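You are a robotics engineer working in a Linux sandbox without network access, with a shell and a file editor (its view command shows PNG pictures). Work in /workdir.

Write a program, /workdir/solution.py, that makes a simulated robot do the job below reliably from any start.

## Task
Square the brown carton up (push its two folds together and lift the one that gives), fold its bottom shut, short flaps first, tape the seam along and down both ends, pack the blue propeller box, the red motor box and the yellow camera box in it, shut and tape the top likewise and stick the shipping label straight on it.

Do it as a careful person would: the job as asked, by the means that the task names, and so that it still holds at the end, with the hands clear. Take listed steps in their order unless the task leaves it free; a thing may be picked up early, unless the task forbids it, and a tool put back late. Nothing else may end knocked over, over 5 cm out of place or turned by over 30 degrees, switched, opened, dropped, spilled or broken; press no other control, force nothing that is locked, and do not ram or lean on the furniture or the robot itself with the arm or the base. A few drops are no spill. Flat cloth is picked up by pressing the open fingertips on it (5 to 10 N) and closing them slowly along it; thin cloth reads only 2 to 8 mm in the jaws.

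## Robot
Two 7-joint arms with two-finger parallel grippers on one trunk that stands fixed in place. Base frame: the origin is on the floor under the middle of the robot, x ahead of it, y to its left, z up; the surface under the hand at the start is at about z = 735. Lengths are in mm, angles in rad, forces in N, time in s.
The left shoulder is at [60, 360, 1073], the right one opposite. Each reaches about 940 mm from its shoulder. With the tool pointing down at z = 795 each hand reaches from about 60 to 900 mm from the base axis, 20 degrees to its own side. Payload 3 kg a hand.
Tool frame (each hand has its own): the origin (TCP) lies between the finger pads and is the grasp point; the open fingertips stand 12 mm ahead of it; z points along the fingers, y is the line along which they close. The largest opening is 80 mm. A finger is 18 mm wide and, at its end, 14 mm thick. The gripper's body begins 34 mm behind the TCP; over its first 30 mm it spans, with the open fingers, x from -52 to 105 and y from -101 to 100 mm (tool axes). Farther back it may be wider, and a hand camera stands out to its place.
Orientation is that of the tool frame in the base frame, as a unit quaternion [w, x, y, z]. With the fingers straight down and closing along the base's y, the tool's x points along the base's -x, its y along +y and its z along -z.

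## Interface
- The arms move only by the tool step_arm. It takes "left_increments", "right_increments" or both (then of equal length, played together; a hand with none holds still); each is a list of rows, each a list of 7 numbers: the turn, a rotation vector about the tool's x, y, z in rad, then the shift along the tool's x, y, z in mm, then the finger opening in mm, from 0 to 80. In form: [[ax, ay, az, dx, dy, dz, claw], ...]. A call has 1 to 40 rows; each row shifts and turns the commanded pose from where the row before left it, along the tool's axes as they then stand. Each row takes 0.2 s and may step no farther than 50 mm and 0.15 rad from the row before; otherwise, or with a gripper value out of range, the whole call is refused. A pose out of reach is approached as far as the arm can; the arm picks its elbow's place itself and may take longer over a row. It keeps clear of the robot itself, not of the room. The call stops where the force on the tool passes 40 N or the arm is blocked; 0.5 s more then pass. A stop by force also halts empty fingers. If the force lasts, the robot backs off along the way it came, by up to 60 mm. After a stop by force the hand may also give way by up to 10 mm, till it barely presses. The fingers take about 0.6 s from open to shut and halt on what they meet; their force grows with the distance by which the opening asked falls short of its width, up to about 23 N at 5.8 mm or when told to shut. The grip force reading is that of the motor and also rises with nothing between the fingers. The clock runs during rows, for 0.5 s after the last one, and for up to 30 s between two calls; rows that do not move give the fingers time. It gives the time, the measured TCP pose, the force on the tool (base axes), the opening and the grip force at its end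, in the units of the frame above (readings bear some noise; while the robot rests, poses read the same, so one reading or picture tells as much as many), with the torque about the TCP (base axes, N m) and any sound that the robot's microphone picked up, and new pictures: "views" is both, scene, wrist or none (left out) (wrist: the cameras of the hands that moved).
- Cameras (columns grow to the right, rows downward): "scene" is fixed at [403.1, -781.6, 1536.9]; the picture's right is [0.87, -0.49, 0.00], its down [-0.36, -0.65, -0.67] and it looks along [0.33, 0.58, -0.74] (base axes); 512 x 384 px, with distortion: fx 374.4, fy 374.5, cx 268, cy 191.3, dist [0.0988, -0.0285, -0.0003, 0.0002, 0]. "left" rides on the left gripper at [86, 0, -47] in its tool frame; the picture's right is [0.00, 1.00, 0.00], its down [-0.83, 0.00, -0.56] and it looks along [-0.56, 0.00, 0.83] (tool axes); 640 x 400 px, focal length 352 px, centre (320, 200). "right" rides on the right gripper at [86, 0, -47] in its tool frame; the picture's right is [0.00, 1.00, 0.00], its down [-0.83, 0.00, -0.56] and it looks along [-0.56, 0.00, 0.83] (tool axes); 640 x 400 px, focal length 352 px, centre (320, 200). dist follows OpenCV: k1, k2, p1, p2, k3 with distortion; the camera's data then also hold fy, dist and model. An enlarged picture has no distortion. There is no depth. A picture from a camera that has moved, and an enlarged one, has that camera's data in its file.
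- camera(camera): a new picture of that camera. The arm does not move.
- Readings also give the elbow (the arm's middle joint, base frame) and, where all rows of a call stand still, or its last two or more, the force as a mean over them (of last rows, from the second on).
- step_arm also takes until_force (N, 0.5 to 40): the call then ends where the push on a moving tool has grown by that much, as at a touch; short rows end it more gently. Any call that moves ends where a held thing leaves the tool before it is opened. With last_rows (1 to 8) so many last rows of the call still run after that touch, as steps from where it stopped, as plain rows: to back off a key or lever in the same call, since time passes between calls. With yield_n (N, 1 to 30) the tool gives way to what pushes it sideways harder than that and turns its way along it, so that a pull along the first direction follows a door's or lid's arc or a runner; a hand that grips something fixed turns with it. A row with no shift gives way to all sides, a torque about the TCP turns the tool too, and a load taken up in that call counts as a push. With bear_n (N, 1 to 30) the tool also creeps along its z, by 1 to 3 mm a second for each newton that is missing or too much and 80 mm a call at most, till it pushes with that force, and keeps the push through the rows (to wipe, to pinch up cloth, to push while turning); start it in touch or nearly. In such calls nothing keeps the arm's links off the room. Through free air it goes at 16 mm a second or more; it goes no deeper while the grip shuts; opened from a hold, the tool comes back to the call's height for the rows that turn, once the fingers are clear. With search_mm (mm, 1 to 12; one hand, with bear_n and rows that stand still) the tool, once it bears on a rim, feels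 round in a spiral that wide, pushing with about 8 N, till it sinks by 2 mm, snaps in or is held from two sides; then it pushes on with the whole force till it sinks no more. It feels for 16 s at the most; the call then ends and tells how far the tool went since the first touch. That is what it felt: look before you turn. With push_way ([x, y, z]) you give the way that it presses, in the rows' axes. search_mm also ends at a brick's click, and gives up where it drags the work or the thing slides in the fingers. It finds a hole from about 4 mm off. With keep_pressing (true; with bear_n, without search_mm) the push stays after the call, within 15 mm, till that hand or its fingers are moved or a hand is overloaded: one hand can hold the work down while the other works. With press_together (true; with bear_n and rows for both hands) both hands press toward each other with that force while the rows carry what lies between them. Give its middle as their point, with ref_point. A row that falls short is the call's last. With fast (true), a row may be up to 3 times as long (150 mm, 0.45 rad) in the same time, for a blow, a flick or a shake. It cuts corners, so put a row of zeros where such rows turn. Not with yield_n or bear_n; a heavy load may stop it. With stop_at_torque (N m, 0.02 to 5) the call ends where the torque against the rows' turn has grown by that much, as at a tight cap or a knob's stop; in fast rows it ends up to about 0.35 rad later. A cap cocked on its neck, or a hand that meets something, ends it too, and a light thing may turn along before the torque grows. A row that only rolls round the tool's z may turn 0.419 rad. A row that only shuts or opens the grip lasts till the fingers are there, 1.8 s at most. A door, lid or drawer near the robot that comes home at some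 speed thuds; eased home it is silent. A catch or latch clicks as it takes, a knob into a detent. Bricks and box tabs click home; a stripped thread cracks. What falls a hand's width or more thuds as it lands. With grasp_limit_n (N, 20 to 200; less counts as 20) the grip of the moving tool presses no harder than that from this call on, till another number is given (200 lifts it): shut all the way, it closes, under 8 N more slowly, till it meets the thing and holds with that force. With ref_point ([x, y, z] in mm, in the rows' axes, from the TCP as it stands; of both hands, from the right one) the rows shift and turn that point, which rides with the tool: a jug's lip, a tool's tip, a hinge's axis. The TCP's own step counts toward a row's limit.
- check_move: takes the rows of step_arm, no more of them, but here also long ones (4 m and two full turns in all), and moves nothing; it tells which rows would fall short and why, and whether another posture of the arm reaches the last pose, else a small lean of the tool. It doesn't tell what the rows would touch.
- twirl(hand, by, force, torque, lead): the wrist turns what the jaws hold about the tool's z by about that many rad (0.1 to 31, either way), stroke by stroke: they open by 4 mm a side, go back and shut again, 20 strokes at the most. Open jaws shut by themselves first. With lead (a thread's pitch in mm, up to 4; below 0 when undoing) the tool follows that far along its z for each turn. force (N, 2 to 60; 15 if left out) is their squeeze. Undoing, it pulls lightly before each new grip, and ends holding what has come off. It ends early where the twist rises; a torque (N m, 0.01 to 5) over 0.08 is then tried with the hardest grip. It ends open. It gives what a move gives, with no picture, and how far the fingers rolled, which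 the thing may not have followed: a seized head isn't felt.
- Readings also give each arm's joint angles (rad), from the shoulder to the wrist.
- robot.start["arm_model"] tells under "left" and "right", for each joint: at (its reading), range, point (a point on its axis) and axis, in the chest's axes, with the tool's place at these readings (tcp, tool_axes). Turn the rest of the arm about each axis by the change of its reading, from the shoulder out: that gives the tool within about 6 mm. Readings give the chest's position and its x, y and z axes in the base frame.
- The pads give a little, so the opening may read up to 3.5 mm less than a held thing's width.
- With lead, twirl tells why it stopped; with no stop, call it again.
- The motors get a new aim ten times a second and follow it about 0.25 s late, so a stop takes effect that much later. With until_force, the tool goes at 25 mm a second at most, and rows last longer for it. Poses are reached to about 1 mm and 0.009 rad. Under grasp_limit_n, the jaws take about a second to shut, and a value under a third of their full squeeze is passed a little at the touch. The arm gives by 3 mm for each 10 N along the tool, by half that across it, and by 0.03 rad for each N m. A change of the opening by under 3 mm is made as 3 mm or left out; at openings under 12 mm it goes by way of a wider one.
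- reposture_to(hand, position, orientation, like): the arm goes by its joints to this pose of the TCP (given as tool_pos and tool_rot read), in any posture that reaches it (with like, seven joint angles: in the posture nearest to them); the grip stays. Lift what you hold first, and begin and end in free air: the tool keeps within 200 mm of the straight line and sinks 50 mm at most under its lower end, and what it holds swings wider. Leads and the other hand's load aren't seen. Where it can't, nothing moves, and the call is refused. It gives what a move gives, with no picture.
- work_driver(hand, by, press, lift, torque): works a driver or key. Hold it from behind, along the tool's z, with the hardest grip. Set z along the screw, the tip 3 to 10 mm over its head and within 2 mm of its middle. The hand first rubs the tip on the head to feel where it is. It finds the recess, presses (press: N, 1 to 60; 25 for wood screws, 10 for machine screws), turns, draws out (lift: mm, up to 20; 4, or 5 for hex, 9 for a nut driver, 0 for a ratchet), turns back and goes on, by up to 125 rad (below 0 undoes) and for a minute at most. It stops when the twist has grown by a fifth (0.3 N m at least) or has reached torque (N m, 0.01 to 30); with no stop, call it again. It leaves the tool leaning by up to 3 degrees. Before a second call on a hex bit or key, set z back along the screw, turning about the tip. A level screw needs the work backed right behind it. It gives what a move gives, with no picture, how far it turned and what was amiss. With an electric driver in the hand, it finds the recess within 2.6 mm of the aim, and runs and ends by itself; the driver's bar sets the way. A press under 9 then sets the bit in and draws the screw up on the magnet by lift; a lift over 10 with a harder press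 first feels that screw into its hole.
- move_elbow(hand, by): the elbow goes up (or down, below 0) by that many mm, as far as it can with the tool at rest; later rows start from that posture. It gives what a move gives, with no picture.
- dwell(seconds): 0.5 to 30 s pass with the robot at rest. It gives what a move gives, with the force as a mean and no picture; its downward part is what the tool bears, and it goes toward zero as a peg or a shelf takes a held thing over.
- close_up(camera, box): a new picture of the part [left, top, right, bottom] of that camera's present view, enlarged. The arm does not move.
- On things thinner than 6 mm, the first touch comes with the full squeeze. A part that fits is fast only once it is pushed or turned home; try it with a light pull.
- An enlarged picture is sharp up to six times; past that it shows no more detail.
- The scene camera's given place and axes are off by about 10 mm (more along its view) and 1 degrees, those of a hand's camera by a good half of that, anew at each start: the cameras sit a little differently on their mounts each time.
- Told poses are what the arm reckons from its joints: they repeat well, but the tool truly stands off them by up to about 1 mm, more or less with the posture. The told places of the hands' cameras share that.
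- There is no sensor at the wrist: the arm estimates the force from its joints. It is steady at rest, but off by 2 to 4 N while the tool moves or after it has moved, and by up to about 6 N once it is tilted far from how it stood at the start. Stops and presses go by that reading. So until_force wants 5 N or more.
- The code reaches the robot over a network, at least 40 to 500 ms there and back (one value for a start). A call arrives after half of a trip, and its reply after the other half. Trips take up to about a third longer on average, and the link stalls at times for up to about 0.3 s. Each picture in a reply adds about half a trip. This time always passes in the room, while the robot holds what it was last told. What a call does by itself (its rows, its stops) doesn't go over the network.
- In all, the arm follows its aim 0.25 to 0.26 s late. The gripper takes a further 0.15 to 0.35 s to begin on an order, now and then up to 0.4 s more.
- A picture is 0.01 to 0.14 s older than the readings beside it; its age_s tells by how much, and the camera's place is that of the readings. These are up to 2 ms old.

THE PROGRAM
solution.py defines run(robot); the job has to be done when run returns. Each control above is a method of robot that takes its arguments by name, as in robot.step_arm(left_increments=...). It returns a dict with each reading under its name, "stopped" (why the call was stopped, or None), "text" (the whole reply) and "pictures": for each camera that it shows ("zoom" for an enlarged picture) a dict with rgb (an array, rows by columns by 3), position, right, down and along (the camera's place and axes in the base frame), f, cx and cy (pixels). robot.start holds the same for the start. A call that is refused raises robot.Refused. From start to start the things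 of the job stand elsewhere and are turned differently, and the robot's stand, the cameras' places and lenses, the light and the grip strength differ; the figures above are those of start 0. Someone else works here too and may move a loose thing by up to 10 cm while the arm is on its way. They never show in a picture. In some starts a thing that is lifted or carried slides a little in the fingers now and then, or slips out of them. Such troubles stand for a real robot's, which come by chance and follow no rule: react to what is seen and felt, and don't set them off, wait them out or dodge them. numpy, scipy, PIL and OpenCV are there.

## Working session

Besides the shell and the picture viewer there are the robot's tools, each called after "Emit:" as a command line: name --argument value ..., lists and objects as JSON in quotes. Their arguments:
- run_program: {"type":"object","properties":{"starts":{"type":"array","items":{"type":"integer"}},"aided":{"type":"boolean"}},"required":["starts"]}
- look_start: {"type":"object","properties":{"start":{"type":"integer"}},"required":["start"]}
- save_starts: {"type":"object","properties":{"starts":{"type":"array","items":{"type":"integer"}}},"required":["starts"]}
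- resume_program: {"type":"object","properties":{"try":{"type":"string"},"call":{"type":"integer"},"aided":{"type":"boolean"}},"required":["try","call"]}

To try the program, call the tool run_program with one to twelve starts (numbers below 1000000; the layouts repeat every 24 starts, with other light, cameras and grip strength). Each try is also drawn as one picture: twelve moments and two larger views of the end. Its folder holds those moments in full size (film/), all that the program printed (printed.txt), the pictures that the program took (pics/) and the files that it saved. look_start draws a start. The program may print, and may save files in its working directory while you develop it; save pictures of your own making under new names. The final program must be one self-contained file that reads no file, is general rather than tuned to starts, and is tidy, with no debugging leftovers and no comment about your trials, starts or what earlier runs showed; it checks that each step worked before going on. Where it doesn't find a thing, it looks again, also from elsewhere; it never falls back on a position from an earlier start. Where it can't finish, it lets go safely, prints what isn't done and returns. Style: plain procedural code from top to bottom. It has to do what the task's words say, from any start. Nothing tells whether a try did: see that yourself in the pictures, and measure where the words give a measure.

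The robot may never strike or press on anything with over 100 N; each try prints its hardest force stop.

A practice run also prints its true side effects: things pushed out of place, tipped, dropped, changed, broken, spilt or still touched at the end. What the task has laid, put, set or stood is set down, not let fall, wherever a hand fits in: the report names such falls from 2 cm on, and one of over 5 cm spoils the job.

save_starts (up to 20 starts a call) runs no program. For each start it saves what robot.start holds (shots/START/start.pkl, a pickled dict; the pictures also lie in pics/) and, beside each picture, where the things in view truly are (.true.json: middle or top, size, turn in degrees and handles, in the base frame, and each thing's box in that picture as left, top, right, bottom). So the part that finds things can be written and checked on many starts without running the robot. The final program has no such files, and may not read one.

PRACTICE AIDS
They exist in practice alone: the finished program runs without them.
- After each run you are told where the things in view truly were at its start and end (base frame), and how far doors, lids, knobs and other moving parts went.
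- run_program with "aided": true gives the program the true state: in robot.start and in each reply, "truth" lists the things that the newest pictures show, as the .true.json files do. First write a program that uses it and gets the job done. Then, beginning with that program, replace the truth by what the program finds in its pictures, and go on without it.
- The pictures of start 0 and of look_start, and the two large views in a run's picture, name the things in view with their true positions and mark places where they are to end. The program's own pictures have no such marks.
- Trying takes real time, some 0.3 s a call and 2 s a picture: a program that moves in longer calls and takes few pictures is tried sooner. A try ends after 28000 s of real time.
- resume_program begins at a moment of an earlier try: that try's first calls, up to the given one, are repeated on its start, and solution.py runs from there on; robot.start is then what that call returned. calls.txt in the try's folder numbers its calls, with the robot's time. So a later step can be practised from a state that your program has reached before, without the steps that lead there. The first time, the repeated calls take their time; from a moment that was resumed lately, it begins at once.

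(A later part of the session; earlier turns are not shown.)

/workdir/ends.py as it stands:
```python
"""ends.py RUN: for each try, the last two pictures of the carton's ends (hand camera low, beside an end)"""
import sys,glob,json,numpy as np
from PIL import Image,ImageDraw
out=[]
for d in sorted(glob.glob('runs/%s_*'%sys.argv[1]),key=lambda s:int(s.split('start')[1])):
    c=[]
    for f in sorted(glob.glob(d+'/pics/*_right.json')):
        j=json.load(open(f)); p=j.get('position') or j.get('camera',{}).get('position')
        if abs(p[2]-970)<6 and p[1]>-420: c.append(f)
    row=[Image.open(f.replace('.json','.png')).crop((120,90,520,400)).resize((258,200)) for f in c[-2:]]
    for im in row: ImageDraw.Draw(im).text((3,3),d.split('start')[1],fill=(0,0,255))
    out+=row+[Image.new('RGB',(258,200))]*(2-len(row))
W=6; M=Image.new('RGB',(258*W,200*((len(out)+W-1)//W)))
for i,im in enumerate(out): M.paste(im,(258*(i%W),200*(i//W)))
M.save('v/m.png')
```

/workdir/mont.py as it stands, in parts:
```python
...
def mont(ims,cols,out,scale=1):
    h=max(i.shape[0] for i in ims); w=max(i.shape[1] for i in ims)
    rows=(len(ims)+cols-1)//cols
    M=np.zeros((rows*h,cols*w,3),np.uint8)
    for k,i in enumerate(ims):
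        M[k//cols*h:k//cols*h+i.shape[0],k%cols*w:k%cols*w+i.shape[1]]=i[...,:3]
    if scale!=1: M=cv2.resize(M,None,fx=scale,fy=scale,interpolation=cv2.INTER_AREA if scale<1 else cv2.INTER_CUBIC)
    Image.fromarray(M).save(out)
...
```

Emit:
run_program --starts '[164,165,166,167,168,169,170,171,172,173,174,175]'

```text
start 164: the program ran to its end; ended at 868 s after 335 calls; force stops 0; side effects: none; picture: runs/132_start164/film.png
truly, at the start (base frame, mm): brown carton middle [589.0, -142.0, 737.0], turned -81.0 degrees; blue propeller box middle [582.0, 205.0, 750.0], turned 156.0 degrees; brown carton inside top [545.0, -149.0, 823.0], turned -81.0 degrees; red motor box middle [574.0, 67.0, 752.0], turned 17.0 degrees; yellow camera box middle [587.0, 319.0, 752.0], turned 66.0 degrees; shipping label middle [814.0, 70.0, 810.0], turned -107.0 degrees; brown carton back bottom flap middle [521.0, -324.0, 747.0], turned to 0.0 degrees (shut 90.0, open 0.0); brown carton back wall middle [614.0, -310.0, 747.0], turned to 178.0 degrees (shut 90.0, open 0.0); brown carton right bottom flap middle [530.0, -358.0, 740.0], turned to -0.0 degrees (shut 90.0, open 0.0); brown carton front bottom flap middle [496.0, -156.0, 737.0], turned to 0.0 degrees (shut 90.0, open 0.0); brown carton right wall middle [619.0, -345.0, 740.0], turned to 2.0 degrees (shut 90.0, open 0.0); brown carton left bottom flap middle [494.0, -121.0, 744.0], turned to 0.0 degrees (shut 90.0, open 0.0); brown carton left wall middle [583.0, -107.0, 744.0], turned to 2.0 degrees (shut 90.0, open 0.0); brown carton back top flap middle [707.0, -296.0, 747.0], turned to 0.0 degrees (shut 90.0, open 0.0); brown carton front top flap middle [681.0, -128.0, 737.0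], turned to 0.0 degrees (shut 90.0, open 0.0); brown carton left top flap middle [672.0, -94.0, 744.0], turned to 0.0 degrees (shut 90.0, open 0.0)
truly, at the end (base frame, mm): brown carton middle [633.0, -212.0, 787.0], turned -158.0 degrees; shipping label middle [583.0, -86.0, 840.0], turned -68.0 degrees; red tape gun middle [712.0, -518.0, 764.0], turned -12.0 degrees; brown carton front top flap middle [617.0, -172.0, 838.0], turned to 90.2 degrees (shut 90.0, open 0.0); brown carton right top flap middle [524.0, -160.0, 832.0], turned to 93.1 degrees (shut 90.0, open 0.0)
truly, parts that move: brown carton back bottom flap turns from 90 (shut) to 0 (open) degrees: 0 at the start, -2.9 to 90.3 on the way, 90 at the end; brown carton back wall turns from 90 (shut) to 0 (open) degrees: 178 at the start, 87.4 to 178 on the way, 92.3 at the end; brown carton right bottom flap turns from 90 (shut) to 0 (open) degrees: -0 at the start, -0 to 172 on the way, 89.7 at the end; brown carton front bottom flap turns from 90 (shut) to 0 (open) degrees: 0 at the start, 0 to 90.3 on the way, 90 at the end; brown carton right wall turns from 90 (shut) to 0 (open) degrees: 2 at the start, 2 to 92.6 on the way, 87.7 at the end; brown carton left bottom flap turns from 90 (shut) to 0 (open) degrees: 0 at the start, 0 to 166.4 on the way, 89.7 at the end; brown carton left wall turns from 90 (shut) to 0 (open) degrees: 2 at the start, 2 to 92.6 on the way, 87.7 at the end; brown carton back top flap turns from 90 (shut) to 0 (open) degrees: 0 at the start, -95.4 to 90.4 on the way, 90.3 at the end
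The carton is packed, taped and labelled.

start 165: the program ran to its end; ended at 1145 s after 445 calls; force stops 1, the hardest at 40 N; side effects: none; picture: runs/132_start165/film.png
truly, at the start (base frame, mm): brown carton middle [655.0, -220.0, 737.0], turned -90.0 degrees; blue propeller box middle [566.0, 212.0, 750.0], turned -164.0 degrees; brown carton inside top [610.0, -220.0, 823.0], turned -90.0 degrees; red motor box middle [514.0, 53.0, 752.0], turned -21.0 degrees; yellow camera box middle [568.0, -56.0, 752.0], turned 165.0 degrees; shipping label middle [755.0, 35.0, 810.0], turned -90.0 degrees; brown carton left bottom flap middle [565.0, -185.0, 744.0], turned to 0.0 degrees (shut 90.0, open 0.0); brown carton front bottom flap middle [561.0, -220.0, 737.0], turned to 0.0 degrees (shut 90.0, open 0.0); brown carton back bottom flap middle [561.0, -390.0, 747.0], turned to 0.0 degrees (shut 90.0, open 0.0); brown carton left wall middle [655.0, -185.0, 744.0], turned to 2.0 degrees (shut 90.0, open 0.0); brown carton right bottom flap middle [565.0, -425.0, 740.0], turned to -0.0 degrees (shut 90.0, open 0.0); brown carton back wall middle [655.0, -390.0, 747.0], turned to 178.0 degrees (shut 90.0, open 0.0); label feeder middle [781.0, 35.0, 772.0], turned -90.0 degrees; brown carton right wall middle [655.0, -425.0, 740.0], turned to 2.0 degrees (shut 90.0, open 0.0); brown carton left top flap middle [745.0, -185.0, 744.0], turned to 0.0 degrees (shut 90.0, open 0.0); brown carton front top flap middle [749.0, -220.0, 737.0], turned to 0.0 degrees (shut 90.0, open 0.0)
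truly, at the end (base frame, mm): brown carton middle [624.0, -240.0, 787.0], turned -157.0 degrees; shipping label middle [572.0, -116.0, 840.0], turned -66.0 degrees; red tape gun middle [669.0, -639.0, 764.0], turned 4.0 degrees; brown carton front top flap middle [606.0, -200.0, 838.0], turned to 90.2 degrees (shut 90.0, open 0.0); brown carton right top flap middle [513.0, -191.0, 832.0], turned to 93.1 degrees (shut 90.0, open 0.0); brown carton right wall middle [474.0, -210.0, 787.0], turned to 87.7 degrees (shut 90.0, open 0.0)
truly, parts that move: brown carton left bottom flap turns from 90 (shut) to 0 (open) degrees: 0 at the start, 0 to 170.6 on the way, 89.7 at the end; brown carton front bottom flap turns from 90 (shut) to 0 (open) degrees: 0 at the start, 0 to 90.3 on the way, 90 at the end; brown carton back bottom flap turns from 90 (shut) to 0 (open) degrees: 0 at the start, -2.8 to 90.3 on the way, 90 at the end; brown carton left wall turns from 90 (shut) to 0 (open) degrees: 2 at the start, 2 to 91.6 on the way, 87.7 at the end; brown carton right bottom flap turns from 90 (shut) to 0 (open) degrees: -0 at the start, -0 to 171 on the way, 89.7 at the end; brown carton back wall turns from 90 (shut) to 0 (open) degrees: 178 at the start, 88.4 to 178 on the way, 92.3 at the end; brown carton right wall turns from 90 (shut) to 0 (open) degrees: 2 at the start, 2 to 91.6 on the way, 87.7 at the end; brown carton left top flap turns from 90 (shut) to 0 (open) degrees: 0 at the start, 0 to 164.3 on the way, 93 at the end
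The carton is packed, taped and labelled.

start 166: the program ran to its end; ended at 968 s after 377 calls; force stops 0; side effects: none; picture: runs/132_start166/film.png
truly, at the start (base frame, mm): brown carton middle [705.0, -220.0, 737.0], turned -90.0 degrees; blue propeller box middle [623.0, 155.0, 750.0], turned 154.0 degrees; brown carton inside top [660.0, -220.0, 823.0], turned -90.0 degrees; red motor box middle [572.0, -21.0, 752.0], turned 67.0 degrees; yellow camera box middle [694.0, -42.0, 752.0], turned 152.0 degrees; shipping label middle [805.0, 35.0, 810.0], turned -90.0 degrees; brown carton back bottom flap middle [611.0, -390.0, 747.0], turned to 0.0 degrees (shut 90.0, open 0.0); brown carton front bottom flap middle [611.0, -220.0, 737.0], turned to 0.0 degrees (shut 90.0, open 0.0); brown carton left bottom flap middle [615.0, -185.0, 744.0], turned to 0.0 degrees (shut 90.0, open 0.0); brown carton right bottom flap middle [615.0, -425.0, 740.0], turned to -0.0 degrees (shut 90.0, open 0.0); brown carton back wall middle [705.0, -390.0, 747.0], turned to 178.0 degrees (shut 90.0, open 0.0); brown carton left wall middle [705.0, -185.0, 744.0], turned to 2.0 degrees (shut 90.0, open 0.0); brown carton right wall middle [705.0, -425.0, 740.0], turned to 2.0 degrees (shut 90.0, open 0.0); label feeder middle [831.0, 35.0, 772.0], turned -90.0 degrees; brown carton back top flap middle [799.0, -390.0, 747.0], turned to 0.0 degrees (shut 90.0, open 0.0); brown carton front top flap middle [799.0, -220.0, 737.0], turned to 0.0 degrees (shut 90.0, open 0.0)
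truly, at the end (base frame, mm): brown carton middle [654.0, -269.0, 787.0], turned -164.0 degrees; shipping label middle [624.0, -141.0, 840.0], turned -74.0 degrees; brown carton front top flap middle [642.0, -228.0, 838.0], turned to 90.2 degrees (shut 90.0, open 0.0); brown carton right top flap middle [551.0, -206.0, 832.0], turned to 92.6 degrees (shut 90.0, open 0.0); red tape gun middle [720.0, -639.0, 764.0], turned 4.0 degrees; brown carton right wall middle [510.0, -219.0, 787.0], turned to 87.7 degrees (shut 90.0, open 0.0)
truly, parts that move: brown carton back bottom flap turns from 90 (shut) to 0 (open) degrees: 0 at the start, -2.9 to 90.3 on the way, 90 at the end; brown carton front bottom flap turns from 90 (shut) to 0 (open) degrees: 0 at the start, 0 to 90.3 on the way, 90 at the end; brown carton left bottom flap turns from 90 (shut) to 0 (open) degrees: 0 at the start, 0 to 165 on the way, 89.7 at the end; brown carton right bottom flap turns from 90 (shut) to 0 (open) degrees: -0 at the start, -0 to 172 on the way, 89.7 at the end; brown carton back wall turns from 90 (shut) to 0 (open) degrees: 178 at the start, 87.5 to 178 on the way, 92.3 at the end; brown carton left wall turns from 90 (shut) to 0 (open) degrees: 2 at the start, 2 to 92.5 on the way, 87.7 at the end; brown carton right wall turns from 90 (shut) to 0 (open) degrees: 2 at the start, 2 to 92.5 on the way, 87.7 at the end; brown carton back top flap turns from 90 (shut) to 0 (open) degrees: 0 at the start, -96 to 90.4 on the way, 90.3 at the end
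The carton is packed, taped and labelled.

start 167: the program ran to its end; ended at 950 s after 352 calls; force stops 0; side effects: none; picture: runs/132_start167/film.png
truly, at the start (base frame, mm): brown carton middle [618.0, -203.0, 737.0], turned -72.0 degrees; blue propeller box middle [586.0, 126.0, 750.0], turned -121.0 degrees; brown carton inside top [576.0, -217.0, 823.0], turned -72.0 degrees; red motor box middle [646.0, 248.0, 752.0], turned -165.0 degrees; yellow camera box middle [632.0, -15.0, 752.0], turned -123.0 degrees; shipping label middle [824.0, 45.0, 810.0], turned -87.0 degrees; brown carton left bottom flap middle [522.0, -197.0, 744.0], turned to 0.0 degrees (shut 90.0, open 0.0); brown carton front bottom flap middle [529.0, -232.0, 737.0], turned to 0.0 degrees (shut 90.0, open 0.0); brown carton left wall middle [608.0, -170.0, 744.0], turned to 2.0 degrees (shut 90.0, open 0.0); brown carton back bottom flap middle [580.0, -394.0, 747.0], turned to 0.0 degrees (shut 90.0, open 0.0); brown carton left top flap middle [693.0, -143.0, 744.0], turned to 0.0 degrees (shut 90.0, open 0.0); brown carton back wall middle [670.0, -365.0, 747.0], turned to 178.0 degrees (shut 90.0, open 0.0); brown carton front top flap middle [708.0, -175.0, 737.0], turned to 0.0 degrees (shut 90.0, open 0.0); brown carton back top flap middle [759.0, -337.0, 747.0], turned to 0.0 degrees (shut 90.0, open 0.0)
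truly, at the end (base frame, mm): brown carton middle [657.0, -231.0, 787.0], turned -165.0 degrees; shipping label middle [627.0, -104.0, 840.0], turned -76.0 degrees; red tape gun middle [711.0, -630.0, 764.0], turned -22.0 degrees; brown carton front top flap middle [646.0, -189.0, 838.0], turned to 90.2 degrees (shut 90.0, open 0.0); brown carton right top flap middle [555.0, -166.0, 832.0], turned to 93.1 degrees (shut 90.0, open 0.0)
truly, parts that move: brown carton left bottom flap turns from 90 (shut) to 0 (open) degrees: 0 at the start, 0 to 166.1 on the way, 89.7 at the end; brown carton front bottom flap turns from 90 (shut) to 0 (open) degrees: 0 at the start, 0 to 90.3 on the way, 90 at the end; brown carton left wall turns from 90 (shut) to 0 (open) degrees: 2 at the start, 2 to 96.1 on the way, 87.7 at the end; brown carton back bottom flap turns from 90 (shut) to 0 (open) degrees: 0 at the start, -2.7 to 90.3 on the way, 90 at the end; brown carton left top flap turns from 90 (shut) to 0 (open) degrees: 0 at the start, 0 to 161.7 on the way, 93.1 at the end; brown carton back wall turns from 90 (shut) to 0 (open) degrees: 178 at the start, 83.9 to 178 on the way, 92.3 at the end; brown carton front top flap turns from 90 (shut) to 0 (open) degrees: 0 at the start, -98.1 to 90.4 on the way, 90.2 at the end; brown carton back top flap turns from 90 (shut) to 0 (open) degrees: 0 at the start, -94.8 to 90.4 on the way, 90.3 at the end
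The carton is packed, taped and labelled.

start 168: the program ran to its end; ended at 997 s after 357 calls; force stops 0; side effects: none; picture: runs/132_start168/film.png
truly, at the start (base frame, mm): brown carton middle [684.0, -241.0, 737.0], turned -96.0 degrees; blue propeller box middle [612.0, -20.0, 750.0], turned -173.0 degrees; brown carton inside top [639.0, -237.0, 823.0], turned -96.0 degrees; red motor box middle [739.0, -19.0, 752.0], turned -115.0 degrees; yellow camera box middle [750.0, 112.0, 752.0], turned -165.0 degrees; shipping label middle [878.0, 0.0, 810.0], turned -126.0 degrees; brown carton back bottom flap middle [573.0, -401.0, 747.0], turned to 0.0 degrees (shut 90.0, open 0.0); brown carton front bottom flap middle [590.0, -232.0, 737.0], turned to 0.0 degrees (shut 90.0, open 0.0); brown carton back wall middle [667.0, -410.0, 747.0], turned to 178.0 degrees (shut 90.0, open 0.0); brown carton left bottom flap middle [598.0, -197.0, 744.0], turned to 0.0 degrees (shut 90.0, open 0.0); brown carton left wall middle [687.0, -206.0, 744.0], turned to 2.0 degrees (shut 90.0, open 0.0); brown carton back top flap middle [760.0, -420.0, 747.0], turned to 0.0 degrees (shut 90.0, open 0.0); label feeder middle [899.0, -15.0, 772.0], turned -126.0 degrees; brown carton front top flap middle [777.0, -251.0, 737.0], turned to 0.0 degrees (shut 90.0, open 0.0); brown carton left top flap middle [777.0, -215.0, 744.0], turned to 0.0 degrees (shut 90.0, open 0.0)
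truly, at the end (base frame, mm): brown carton middle [665.0, -233.0, 787.0], turned -164.0 degrees; shipping label middle [626.0, -108.0, 840.0], turned -74.0 degrees; brown carton front top flap middle [653.0, -192.0, 838.0], turned to 90.2 degrees (shut 90.0, open 0.0); brown carton right top flap middle [561.0, -172.0, 832.0], turned to 93.4 degrees (shut 90.0, open 0.0)
truly, parts that move: brown carton back bottom flap turns from 90 (shut) to 0 (open) degrees: 0 at the start, -2.8 to 90.3 on the way, 90 at the end; brown carton front bottom flap turns from 90 (shut) to 0 (open) degrees: 0 at the start, 0 to 90.3 on the way, 90 at the end; brown carton back wall turns from 90 (shut) to 0 (open) degrees: 178 at the start, 88.3 to 178 on the way, 92.3 at the end; brown carton left bottom flap turns from 90 (shut) to 0 (open) degrees: 0 at the start, 0 to 165.9 on the way, 89.7 at the end; brown carton left wall turns from 90 (shut) to 0 (open) degrees: 2 at the start, 2 to 91.7 on the way, 87.7 at the end; brown carton back top flap turns from 90 (shut) to 0 (open) degrees: 0 at the start, -95.5 to 90.4 on the way, 90.3 at the end; brown carton front top flap turns from 90 (shut) to 0 (open) degrees: 0 at the start, -95.8 to 90.4 on the way, 90.2 at the end; brown carton left top flap turns from 90 (shut) to 0 (open) degrees: 0 at the start, 0 to 162.5 on the way, 92.5 at the end
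The carton is packed, taped and labelled.

start 169: the program ran to its end; ended at 1007 s after 375 calls; force stops 0; side effects: none; picture: runs/132_start169/film.png
truly, at the start (base frame, mm): brown carton middle [757.0, -221.0, 737.0], turned -87.0 degrees; blue propeller box middle [660.0, 210.0, 750.0], turned -57.0 degrees; brown carton inside top [712.0, -223.0, 823.0], turned -87.0 degrees; red motor box middle [752.0, 32.0, 752.0], turned -54.0 degrees; yellow camera box middle [621.0, -5.0, 752.0], turned -22.0 degrees; shipping label middle [793.0, 194.0, 810.0], turned -119.0 degrees; brown carton front bottom flap middle [663.0, -225.0, 737.0], turned to 0.0 degrees (shut 90.0, open 0.0); brown carton left bottom flap middle [665.0, -190.0, 744.0], turned to 0.0 degrees (shut 90.0, open 0.0); label feeder middle [815.0, 181.0, 772.0], turned -119.0 degrees; brown carton back bottom flap middle [671.0, -395.0, 747.0], turned to 0.0 degrees (shut 90.0, open 0.0); brown carton right bottom flap middle [676.0, -430.0, 740.0], turned to -0.0 degrees (shut 90.0, open 0.0); brown carton left wall middle [755.0, -186.0, 744.0], turned to 2.0 degrees (shut 90.0, open 0.0); brown carton back wall middle [764.0, -391.0, 747.0], turned to 178.0 degrees (shut 90.0, open 0.0); brown carton right wall middle [766.0, -426.0, 740.0], turned to 2.0 degrees (shut 90.0, open 0.0); brown carton left top flap middle [845.0, -182.0, 744.0], turned to 0.0 degrees (shut 90.0, open 0.0); brown carton front top flap middle [850.0, -217.0, 737.0], turned to 0.0 degrees (shut 90.0, open 0.0)
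truly, at the end (base frame, mm): brown carton middle [689.0, -225.0, 787.0], turned -172.0 degrees; shipping label middle [665.0, -95.0, 840.0], turned -82.0 degrees; red tape gun middle [779.0, -617.0, 764.0], turned -9.0 degrees
truly, parts that move: brown carton front bottom flap turns from 90 (shut) to 0 (open) degrees: 0 at the start, 0 to 90.3 on the way, 90 at the end; brown carton left bottom flap turns from 90 (shut) to 0 (open) degrees: 0 at the start, 0 to 170.2 on the way, 89.7 at the end; brown carton back bottom flap turns from 90 (shut) to 0 (open) degrees: 0 at the start, -2.7 to 90.3 on the way, 90 at the end; brown carton right bottom flap turns from 90 (shut) to 0 (open) degrees: -0 at the start, -0 to 170.8 on the way, 89.7 at the end; brown carton left wall turns from 90 (shut) to 0 (open) degrees: 2 at the start, 2 to 92 on the way, 87.7 at the end; brown carton back wall turns from 90 (shut) to 0 (open) degrees: 178 at the start, 88.1 to 178 on the way, 92.3 at the end; brown carton right wall turns from 90 (shut) to 0 (open) degrees: 2 at the start, 2 to 92 on the way, 87.7 at the end; brown carton left top flap turns from 90 (shut) to 0 (open) degrees: 0 at the start, 0 to 164.6 on the way, 91.1 at the end
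The carton is packed, taped and labelled.

start 170: the program ran to its end; ended at 807 s after 333 calls; force stops 0; side effects: none; picture: runs/132_start170/film.png
truly, at the start (base frame, mm): brown carton middle [644.0, -67.0, 737.0], turned -102.0 degrees; blue propeller box middle [605.0, 216.0, 750.0], turned -162.0 degrees; brown carton inside top [600.0, -58.0, 823.0], turned -102.0 degrees; red motor box middle [745.0, 240.0, 752.0], turned 98.0 degrees; yellow camera box middle [720.0, 127.0, 752.0], turned -100.0 degrees; shipping label middle [827.0, 158.0, 810.0], turned -86.0 degrees; brown carton back wall middle [607.0, -233.0, 747.0], turned to 178.0 degrees (shut 90.0, open 0.0); brown carton back bottom flap middle [516.0, -213.0, 747.0], turned to 0.0 degrees (shut 90.0, open 0.0); brown carton back top flap middle [699.0, -254.0, 747.0], turned to 0.0 degrees (shut 90.0, open 0.0); brown carton right bottom flap middle [512.0, -248.0, 740.0], turned to -0.0 degrees (shut 90.0, open 0.0); brown carton left wall middle [651.0, -33.0, 744.0], turned to 2.0 degrees (shut 90.0, open 0.0); brown carton front bottom flap middle [552.0, -47.0, 737.0], turned to 0.0 degrees (shut 90.0, open 0.0); brown carton front top flap middle [735.0, -88.0, 737.0], turned to 0.0 degrees (shut 90.0, open 0.0); brown carton left bottom flap middle [564.0, -14.0, 744.0], turned to 0.0 degrees (shut 90.0, open 0.0); brown carton left top flap middle [739.0, -52.0, 744.0], turned to 0.0 degrees (shut 90.0, open 0.0); red tape gun middle [697.0, -520.0, 764.0], turned 10.0 degrees
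truly, at the end (base frame, mm): brown carton middle [634.0, -209.0, 787.0], turned -158.0 degrees; shipping label middle [585.0, -85.0, 840.0], turned -67.0 degrees; red tape gun middle [697.0, -520.0, 764.0], turned 10.0 degrees; brown carton front top flap middle [618.0, -169.0, 838.0], turned to 90.2 degrees (shut 90.0, open 0.0); brown carton right top flap middle [525.0, -158.0, 832.0], turned to 92.9 degrees (shut 90.0, open 0.0)
truly, parts that move: brown carton back wall turns from 90 (shut) to 0 (open) degrees: 178 at the start, 87.9 to 178 on the way, 92.3 at the end; brown carton back bottom flap turns from 90 (shut) to 0 (open) degrees: 0 at the start, -2.8 to 90.3 on the way, 90 at the end; brown carton back top flap turns from 90 (shut) to 0 (open) degrees: 0 at the start, -95.8 to 90.4 on the way, 90.3 at the end; brown carton right bottom flap turns from 90 (shut) to 0 (open) degrees: -0 at the start, -0 to 172 on the way, 89.7 at the end; brown carton left wall turns from 90 (shut) to 0 (open) degrees: 2 at the start, 2 to 92.1 on the way, 87.7 at the end; brown carton front bottom flap turns from 90 (shut) to 0 (open) degrees: 0 at the start, 0 to 90.3 on the way, 90 at the end; brown carton front top flap turns from 90 (shut) to 0 (open) degrees: 0 at the start, -95.7 to 90.3 on the way, 90.2 at the end; brown carton left bottom flap turns from 90 (shut) to 0 (open) degrees: 0 at the start, 0 to 168.5 on the way, 89.7 at the end
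The carton is packed, taped and labelled.

start 171: the program ran to its end; ended at 926 s after 352 calls; force stops 0; side effects: none; picture: runs/132_start171/film.png
truly, at the start (base frame, mm): brown carton middle [714.0, -214.0, 737.0], turned -76.0 degrees; blue propeller box middle [715.0, 295.0, 750.0], turned -14.0 degrees; brown carton inside top [671.0, -225.0, 823.0], turned -76.0 degrees; red motor box middle [731.0, 94.0, 752.0], turned -92.0 degrees; yellow camera box middle [832.0, 205.0, 752.0], turned 123.0 degrees; shipping label middle [905.0, 75.0, 810.0], turned -80.0 degrees; brown carton left bottom flap middle [618.0, -203.0, 744.0], turned to 0.0 degrees (shut 90.0, open 0.0); brown carton front bottom flap middle [623.0, -238.0, 737.0], turned to 0.0 degrees (shut 90.0, open 0.0); brown carton back bottom flap middle [666.0, -402.0, 747.0], turned to 0.0 degrees (shut 90.0, open 0.0); brown carton left wall middle [705.0, -180.0, 744.0], turned to 2.0 degrees (shut 90.0, open 0.0)
truly, at the end (base frame, mm): brown carton middle [683.0, -199.0, 787.0], turned 173.0 degrees; shipping label middle [698.0, -69.0, 840.0], turned -96.0 degrees
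truly, parts that move: brown carton left bottom flap turns from 90 (shut) to 0 (open) degrees: 0 at the start, 0 to 172 on the way, 89.7 at the end; brown carton front bottom flap turns from 90 (shut) to 0 (open) degrees: 0 at the start, 0 to 90.3 on the way, 90 at the end; brown carton back bottom flap turns from 90 (shut) to 0 (open) degrees: 0 at the start, -2.7 to 90.3 on the way, 90 at the end; brown carton left wall turns from 90 (shut) to 0 (open) degrees: 2 at the start, 2 to 90.9 on the way, 87.7 at the end; brown carton right bottom flap turns from 90 (shut) to 0 (open) degrees: -0 at the start, -0 to 169.9 on the way, 89.7 at the end; brown carton back wall turns from 90 (shut) to 0 (open) degrees: 178 at the start, 89.1 to 178 on the way, 92.3 at the end; brown carton back top flap turns from 90 (shut) to 0 (open) degrees: 0 at the start, -95.5 to 90.4 on the way, 90.3 at the end; brown carton front top flap turns from 90 (shut) to 0 (open) degrees: 0 at the start, -97.1 to 90.4 on the way, 90.3 at the end
The carton is packed, taped and labelled.

start 172: the program ran to its end; ended at 925 s after 332 calls; force stops 0; side effects: none; picture: runs/132_start172/film.png
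truly, at the start (base frame, mm): brown carton middle [668.0, -87.0, 737.0], turned -97.0 degrees; blue propeller box middle [633.0, 307.0, 750.0], turned -3.0 degrees; brown carton inside top [623.0, -81.0, 823.0], turned -97.0 degrees; red motor box middle [739.0, 189.0, 752.0], turned 23.0 degrees; yellow camera box middle [583.0, 119.0, 752.0], turned 40.0 degrees; shipping label middle [889.0, 118.0, 810.0], turned -64.0 degrees; brown carton back bottom flap middle [554.0, -244.0, 747.0], turned to 0.0 degrees (shut 90.0, open 0.0); brown carton back wall middle [647.0, -255.0, 747.0], turned to 178.0 degrees (shut 90.0, open 0.0); brown carton front bottom flap middle [575.0, -75.0, 737.0], turned to 0.0 degrees (shut 90.0, open 0.0); brown carton left bottom flap middle [583.0, -41.0, 744.0], turned to 0.0 degrees (shut 90.0, open 0.0); brown carton left wall middle [672.0, -52.0, 744.0], turned to 2.0 degrees (shut 90.0, open 0.0); brown carton back top flap middle [740.0, -267.0, 747.0], turned to 0.0 degrees (shut 90.0, open 0.0); brown carton front top flap middle [761.0, -98.0, 737.0], turned to 0.0 degrees (shut 90.0, open 0.0); brown carton left top flap middle [761.0, -63.0, 744.0], turned to 0.0 degrees (shut 90.0, open 0.0)
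truly, at the end (base frame, mm): brown carton middle [665.0, -219.0, 787.0], turned -165.0 degrees; shipping label middle [624.0, -95.0, 840.0], turned -75.0 degrees; brown carton front top flap middle [654.0, -178.0, 838.0], turned to 90.2 degrees (shut 90.0, open 0.0); brown carton right top flap middle [563.0, -155.0, 832.0], turned to 93.3 degrees (shut 90.0, open 0.0); red tape gun middle [803.0, -517.0, 764.0], turned -4.0 degrees
truly, parts that move: brown carton back bottom flap turns from 90 (shut) to 0 (open) degrees: 0 at the start, -2.9 to 90.3 on the way, 90 at the end; brown carton back wall turns from 90 (shut) to 0 (open) degrees: 178 at the start, 88.1 to 178 on the way, 92.3 at the end; brown carton front bottom flap turns from 90 (shut) to 0 (open) degrees: 0 at the start, 0 to 90.3 on the way, 90 at the end; brown carton left bottom flap turns from 90 (shut) to 0 (open) degrees: 0 at the start, 0 to 172 on the way, 89.7 at the end; brown carton left wall turns from 90 (shut) to 0 (open) degrees: 2 at the start, 2 to 91.9 on the way, 87.7 at the end; brown carton back top flap turns from 90 (shut) to 0 (open) degrees: 0 at the start, -96.2 to 90.4 on the way, 90.3 at the end; brown carton front top flap turns from 90 (shut) to 0 (open) degrees: 0 at the start, -96.5 to 90.4 on the way, 90.2 at the end; brown carton left top flap turns from 90 (shut) to 0 (open) degrees: 0 at the start, 0 to 162.4 on the way, 92.2 at the end
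The carton is packed, taped and labelled.

start 173: the program ran to its end; ended at 954 s after 384 calls; force stops 0; side effects: none; picture: runs/132_start173/film.png
truly, at the start (base frame, mm): brown carton middle [770.0, -228.0, 737.0], turned -95.0 degrees; blue propeller box middle [734.0, 2.0, 750.0], turned -73.0 degrees; brown carton inside top [725.0, -224.0, 823.0], turned -95.0 degrees; red motor box middle [630.0, 151.0, 752.0], turned -101.0 degrees; yellow camera box middle [588.0, 17.0, 752.0], turned 58.0 degrees; shipping label middle [846.0, 39.0, 810.0], turned -103.0 degrees; brown carton front bottom flap middle [676.0, -219.0, 737.0], turned to 0.0 degrees (shut 90.0, open 0.0); brown carton left bottom flap middle [684.0, -185.0, 744.0], turned to 0.0 degrees (shut 90.0, open 0.0); brown carton back bottom flap middle [660.0, -388.0, 747.0], turned to 0.0 degrees (shut 90.0, open 0.0); brown carton right bottom flap middle [661.0, -424.0, 740.0], turned to -0.0 degrees (shut 90.0, open 0.0); brown carton left wall middle [773.0, -193.0, 744.0], turned to 2.0 degrees (shut 90.0, open 0.0); brown carton back wall middle [754.0, -397.0, 747.0], turned to 178.0 degrees (shut 90.0, open 0.0); label feeder middle [871.0, 33.0, 772.0], turned -103.0 degrees; brown carton right wall middle [751.0, -432.0, 740.0], turned to 2.0 degrees (shut 90.0, open 0.0); brown carton left top flap middle [863.0, -201.0, 744.0], turned to 0.0 degrees (shut 90.0, open 0.0); brown carton front top flap middle [863.0, -237.0, 737.0], turned to 0.0 degrees (shut 90.0, open 0.0)
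truly, at the end (base frame, mm): brown carton middle [661.0, -231.0, 787.0], turned -165.0 degrees; shipping label middle [628.0, -105.0, 840.0], turned -75.0 degrees; brown carton front top flap middle [649.0, -190.0, 838.0], turned to 90.3 degrees (shut 90.0, open 0.0); brown carton right top flap middle [558.0, -168.0, 832.0], turned to 92.8 degrees (shut 90.0, open 0.0)
truly, parts that move: brown carton front bottom flap turns from 90 (shut) to 0 (open) degrees: 0 at the start, 0 to 90.3 on the way, 90 at the end; brown carton left bottom flap turns from 90 (shut) to 0 (open) degrees: 0 at the start, 0 to 166.8 on the way, 89.7 at the end; brown carton back bottom flap turns from 90 (shut) to 0 (open) degrees: 0 at the start, -2.8 to 90.3 on the way, 90 at the end; brown carton right bottom flap turns from 90 (shut) to 0 (open) degrees: -0 at the start, -0 to 172 on the way, 89.7 at the end; brown carton left wall turns from 90 (shut) to 0 (open) degrees: 2 at the start, 2 to 92.6 on the way, 87.7 at the end; brown carton back wall turns from 90 (shut) to 0 (open) degrees: 178 at the start, 87.4 to 178 on the way, 92.3 at the end; brown carton right wall turns from 90 (shut) to 0 (open) degrees: 2 at the start, 2 to 92.6 on the way, 87.7 at the end; brown carton left top flap turns from 90 (shut) to 0 (open) degrees: 0 at the start, 0 to 165.2 on the way, 93.7 at the end
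The carton is packed, taped and labelled.

start 174: the program ran to its end; ended at 1123 s after 428 calls; force stops 0; side effects: none; picture: runs/132_start174/film.png
truly, at the start (base frame, mm): brown carton middle [662.0, -179.0, 737.0], turned -77.0 degrees; blue propeller box middle [734.0, 244.0, 750.0], turned 18.0 degrees; brown carton inside top [619.0, -189.0, 823.0], turned -77.0 degrees; red motor box middle [624.0, 128.0, 752.0], turned 19.0 degrees; yellow camera box middle [570.0, 34.0, 752.0], turned 71.0 degrees; shipping label middle [797.0, 54.0, 810.0], turned -66.0 degrees; brown carton front bottom flap middle [571.0, -200.0, 737.0], turned to 0.0 degrees (shut 90.0, open 0.0); brown carton left bottom flap middle [567.0, -165.0, 744.0], turned to 0.0 degrees (shut 90.0, open 0.0); brown carton back bottom flap middle [609.0, -365.0, 747.0], turned to 0.0 degrees (shut 90.0, open 0.0); brown carton right bottom flap middle [620.0, -399.0, 740.0], turned to -0.0 degrees (shut 90.0, open 0.0); brown carton left wall middle [654.0, -145.0, 744.0], turned to 2.0 degrees (shut 90.0, open 0.0); brown carton back wall middle [700.0, -344.0, 747.0], turned to 178.0 degrees (shut 90.0, open 0.0); brown carton right wall middle [708.0, -379.0, 740.0], turned to 2.0 degrees (shut 90.0, open 0.0); brown carton left top flap middle [742.0, -125.0, 744.0], turned to 0.0 degrees (shut 90.0, open 0.0); brown carton front top flap middle [754.0, -158.0, 737.0], turned to 0.0 degrees (shut 90.0, open 0.0); brown carton back top flap middle [792.0, -324.0, 747.0], turned to 0.0 degrees (shut 90.0, open 0.0)
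truly, at the end (base frame, mm): brown carton middle [648.0, -269.0, 787.0], turned -171.0 degrees; shipping label middle [623.0, -137.0, 840.0], turned -81.0 degrees; red tape gun middle [704.0, -563.0, 764.0], turned 7.0 degrees; brown carton front top flap middle [642.0, -226.0, 838.0], turned to 90.3 degrees (shut 90.0, open 0.0); brown carton right top flap middle [553.0, -194.0, 832.0], turned to 93.2 degrees (shut 90.0, open 0.0); brown carton right wall middle [511.0, -203.0, 787.0], turned to 87.7 degrees (shut 90.0, open 0.0)
truly, parts that move: brown carton front bottom flap turns from 90 (shut) to 0 (open) degrees: 0 at the start, 0 to 90.3 on the way, 90 at the end; brown carton left bottom flap turns from 90 (shut) to 0 (open) degrees: 0 at the start, 0 to 169.1 on the way, 89.7 at the end; brown carton back bottom flap turns from 90 (shut) to 0 (open) degrees: 0 at the start, -2.8 to 90.3 on the way, 90 at the end; brown carton right bottom flap turns from 90 (shut) to 0 (open) degrees: -0 at the start, -0 to 171.1 on the way, 89.7 at the end; brown carton left wall turns from 90 (shut) to 0 (open) degrees: 2 at the start, 2 to 90.7 on the way, 87.7 at the end; brown carton back wall turns from 90 (shut) to 0 (open) degrees: 178 at the start, 89.3 to 178 on the way, 92.3 at the end; brown carton right wall turns from 90 (shut) to 0 (open) degrees: 2 at the start, 2 to 90.7 on the way, 87.7 at the end; brown carton left top flap turns from 90 (shut) to 0 (open) degrees: 0 at the start, 0 to 164.4 on the way, 94.2 at the end
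The carton is packed, taped and labelled.

start 175: the program ran to its end; ended at 889 s after 349 calls; force stops 0; side effects: none; picture: runs/132_start175/film.png
truly, at the start (base frame, mm): brown carton middle [761.0, -243.0, 737.0], turned -94.0 degrees; blue propeller box middle [628.0, 91.0, 750.0], turned 17.0 degrees; brown carton inside top [716.0, -239.0, 823.0], turned -94.0 degrees; red motor box middle [591.0, -53.0, 752.0], turned -67.0 degrees; yellow camera box middle [647.0, 246.0, 752.0], turned -56.0 degrees; shipping label middle [820.0, 94.0, 810.0], turned -98.0 degrees; brown carton front bottom flap middle [667.0, -235.0, 737.0], turned to 0.0 degrees (shut 90.0, open 0.0); brown carton left bottom flap middle [674.0, -201.0, 744.0], turned to 0.0 degrees (shut 90.0, open 0.0); brown carton back bottom flap middle [654.0, -405.0, 747.0], turned to 0.0 degrees (shut 90.0, open 0.0); brown carton right bottom flap middle [655.0, -440.0, 740.0], turned to -0.0 degrees (shut 90.0, open 0.0); brown carton left wall middle [763.0, -208.0, 744.0], turned to 2.0 degrees (shut 90.0, open 0.0); brown carton back wall middle [748.0, -412.0, 747.0], turned to 178.0 degrees (shut 90.0, open 0.0); brown carton right wall middle [745.0, -447.0, 740.0], turned to 2.0 degrees (shut 90.0, open 0.0); brown carton left top flap middle [853.0, -215.0, 744.0], turned to 0.0 degrees (shut 90.0, open 0.0); brown carton front top flap middle [854.0, -250.0, 737.0], turned to 0.0 degrees (shut 90.0, open 0.0); brown carton back top flap middle [841.0, -419.0, 747.0], turned to 0.0 degrees (shut 90.0, open 0.0)
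truly, at the end (base frame, mm): brown carton middle [662.0, -230.0, 787.0], turned -165.0 degrees; shipping label middle [625.0, -103.0, 840.0], turned -74.0 degrees; red tape gun middle [704.0, -638.0, 764.0], turned -11.0 degrees; brown carton front top flap middle [651.0, -188.0, 838.0], turned to 90.2 degrees (shut 90.0, open 0.0); brown carton right top flap middle [560.0, -166.0, 832.0], turned to 93.0 degrees (shut 90.0, open 0.0)
truly, parts that move: brown carton front bottom flap turns from 90 (shut) to 0 (open) degrees: 0 at the start, 0 to 90.3 on the way, 90 at the end; brown carton left bottom flap turns from 90 (shut) to 0 (open) degrees: 0 at the start, 0 to 166.2 on the way, 89.7 at the end; brown carton back bottom flap turns from 90 (shut) to 0 (open) degrees: 0 at the start, -2.7 to 90.3 on the way, 90 at the end; brown carton right bottom flap turns from 90 (shut) to 0 (open) degrees: -0 at the start, -0 to 172 on the way, 89.7 at the end; brown carton left wall turns from 90 (shut) to 0 (open) degrees: 2 at the start, 2 to 91.4 on the way, 87.7 at the end; brown carton back wall turns from 90 (shut) to 0 (open) degrees: 178 at the start, 88.6 to 178 on the way, 92.3 at the end; brown carton right wall turns from 90 (shut) to 0 (open) degrees: 2 at the start, 2 to 91.4 on the way, 87.7 at the end; brown carton left top flap turns from 90 (shut) to 0 (open) degrees: 0 at the start, 0 to 162 on the way, 92.7 at the end
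The carton is packed, taped and labelled.
```

View /workdir/runs/131_start162/film.png

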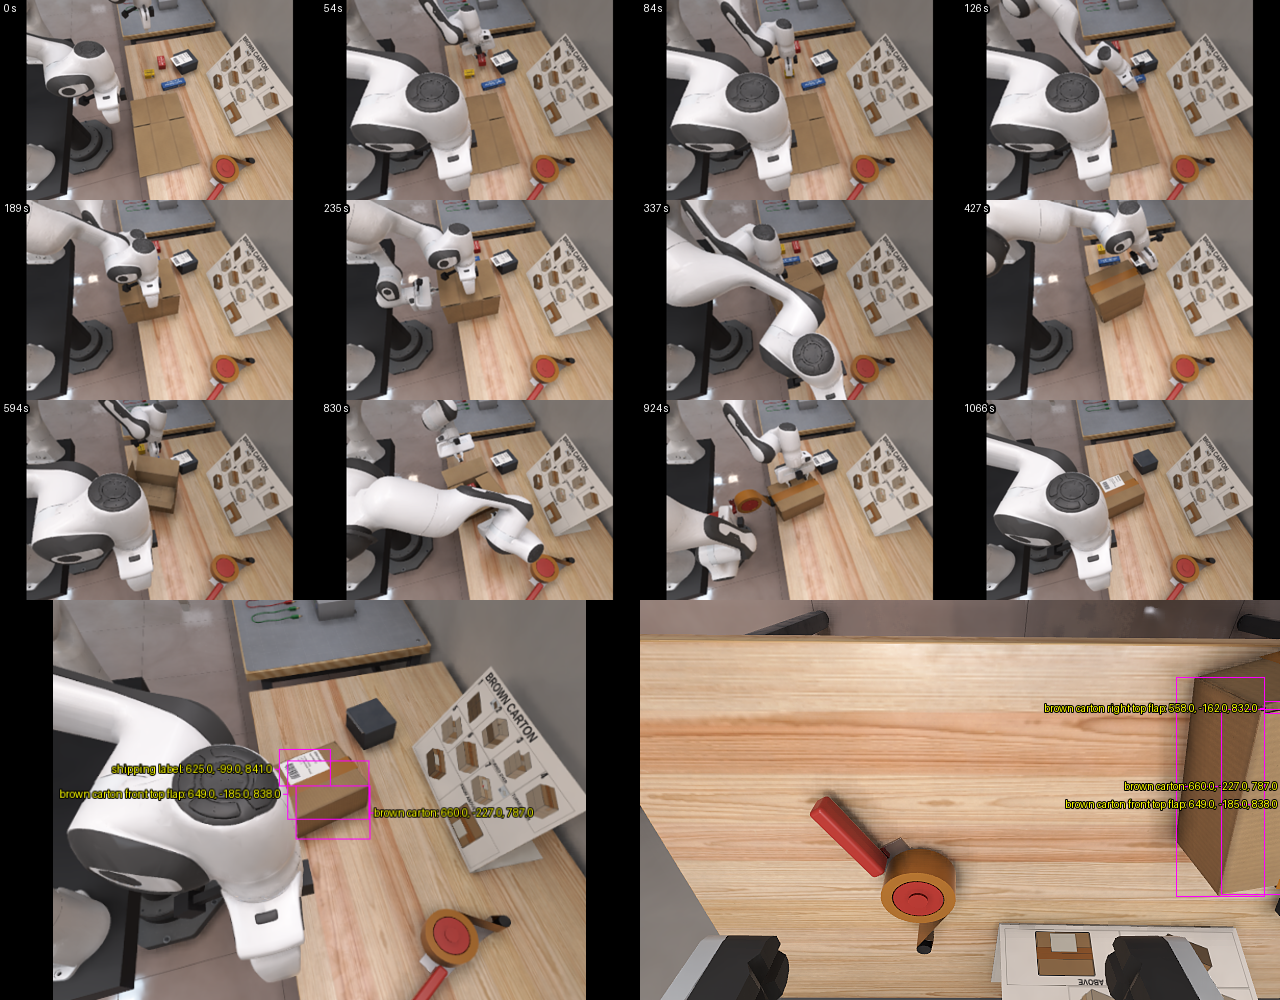

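```bash
cd /workdir && python3 ends.py 132 && cp v/m.png v/m132.png; awk '{print $4}' runs/132_start165/calls.txt | sort | uniq -c; grep -i "stop" runs/132_start165/calls.txt | head; for s in 165 174; do ls runs/132_start$s/pics/*.png | wc -l; done; ls runs/132_start165/pics | head -8; cat mont.py
```

```text
     81 camera
     14 reposture_to
    350 step_arm
84
82
000_left.json
000_left.png
000_right.json
000_right.png
000_scene.json
000_scene.png
002_left.json
002_left.png
import sys,pickle,numpy as np,cv2
from PIL import Image
def mont(ims,cols,out,scale=1):
    h=max(i.shape[0] for i in ims); w=max(i.shape[1] for i in ims)
    rows=(len(ims)+cols-1)//cols
    M=np.zeros((rows*h,cols*w,3),np.uint8)
    for k,i in enumerate(ims):
        M[k//cols*h:k//cols*h+i.shape[0],k%cols*w:k%cols*w+i.shape[1]]=i[...,:3]
    if scale!=1: M=cv2.resize(M,None,fx=scale,fy=scale,interpolation=cv2.INTER_AREA if scale<1 else cv2.INTER_CUBIC)
    Image.fromarray(M).save(out)
if __name__=='__main__':
    out=sys.argv[1]; cols=int(sys.argv[2]); sc=float(sys.argv[3])
    mont([np.array(Image.open(f).convert('RGB')) for f in sys.argv[4:]],cols,out,sc)
```

View /workdir/v/m132.png

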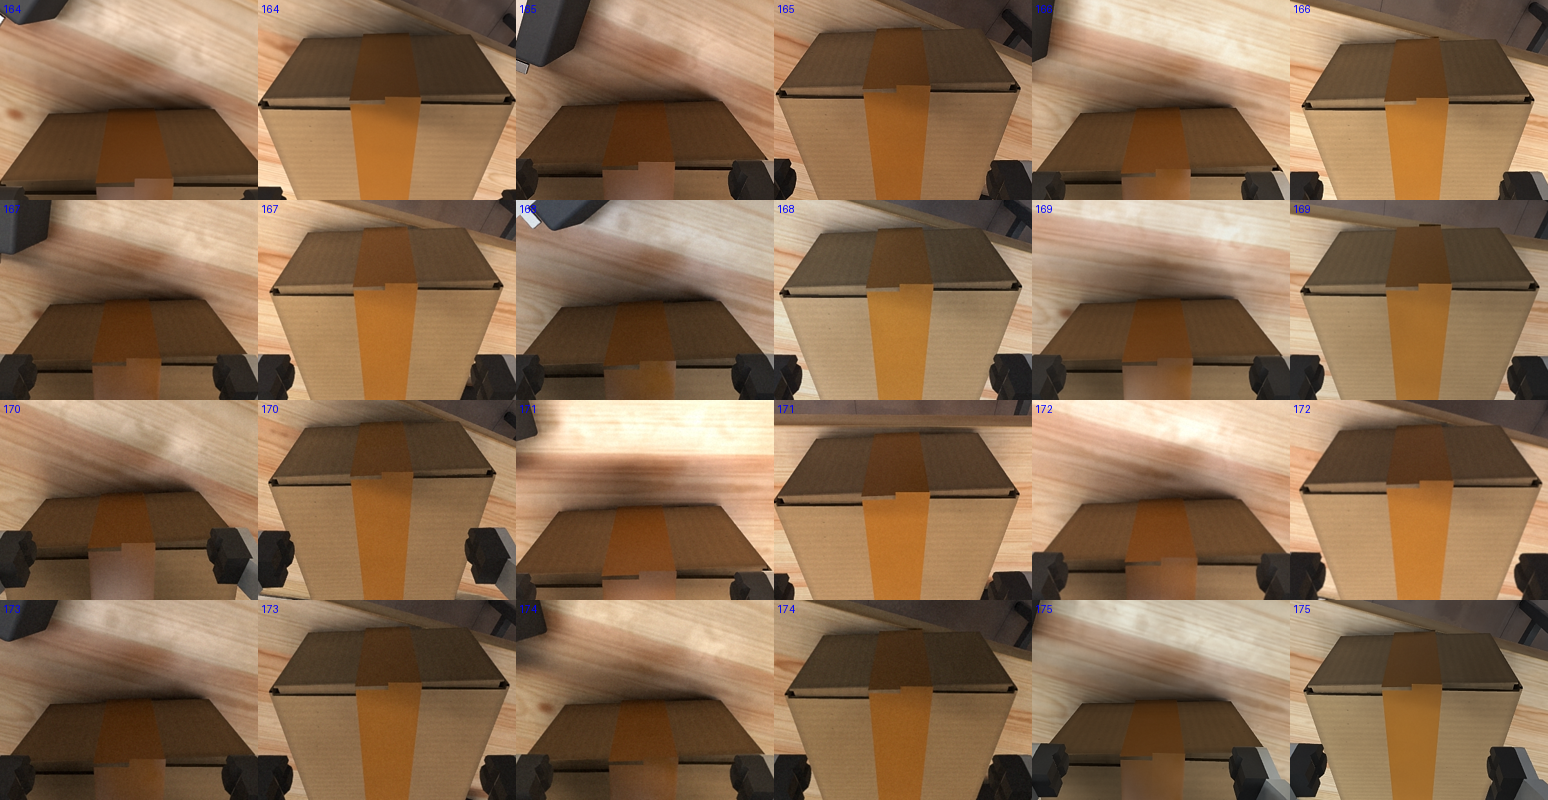

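View /workdir/runs/132_start165/film.png

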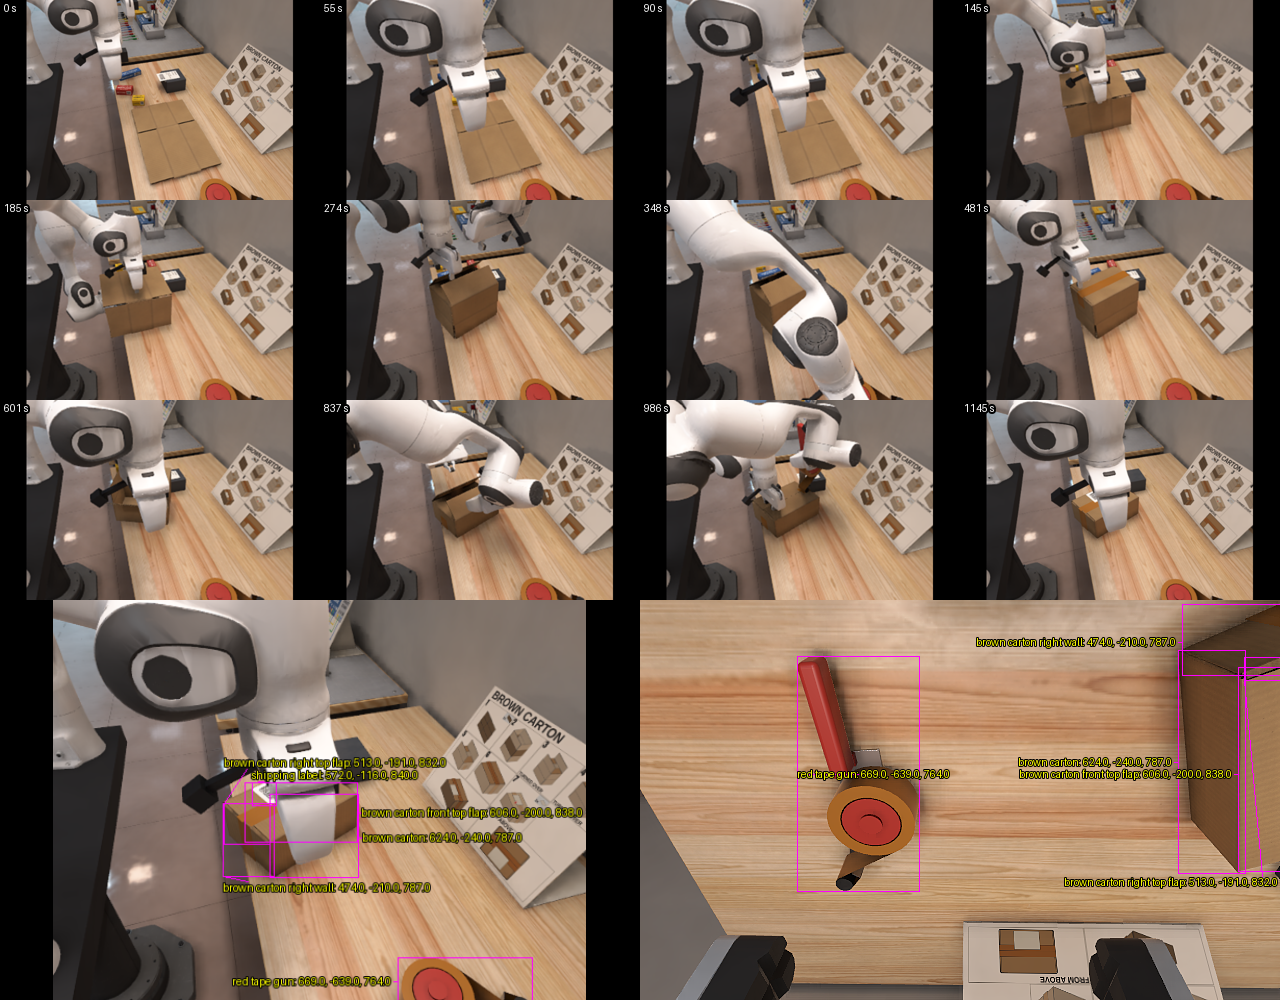

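```bash
cd /workdir && cat > all.py <<'E'
import sys,glob,numpy as np,cv2
from PIL import Image
from mont import mont
ims=[]
for f in sorted(glob.glob(sys.argv[1]+'/pics/*.png'))[9:]:
    im=cv2.resize(np.array(Image.open(f).convert('RGB')),(200,125),interpolation=cv2.INTER_AREA)
    cv2.putText(im,f.split('/')[-1][:5],(2,12),0,.45,(0,0,255),1); ims.append(im)
mont(ims,9,sys.argv[2])
E
python3 all.py runs/132_start165 v/a.png; python3 all.py runs/132_start174 v/b.png
```

```text
(no output)
```

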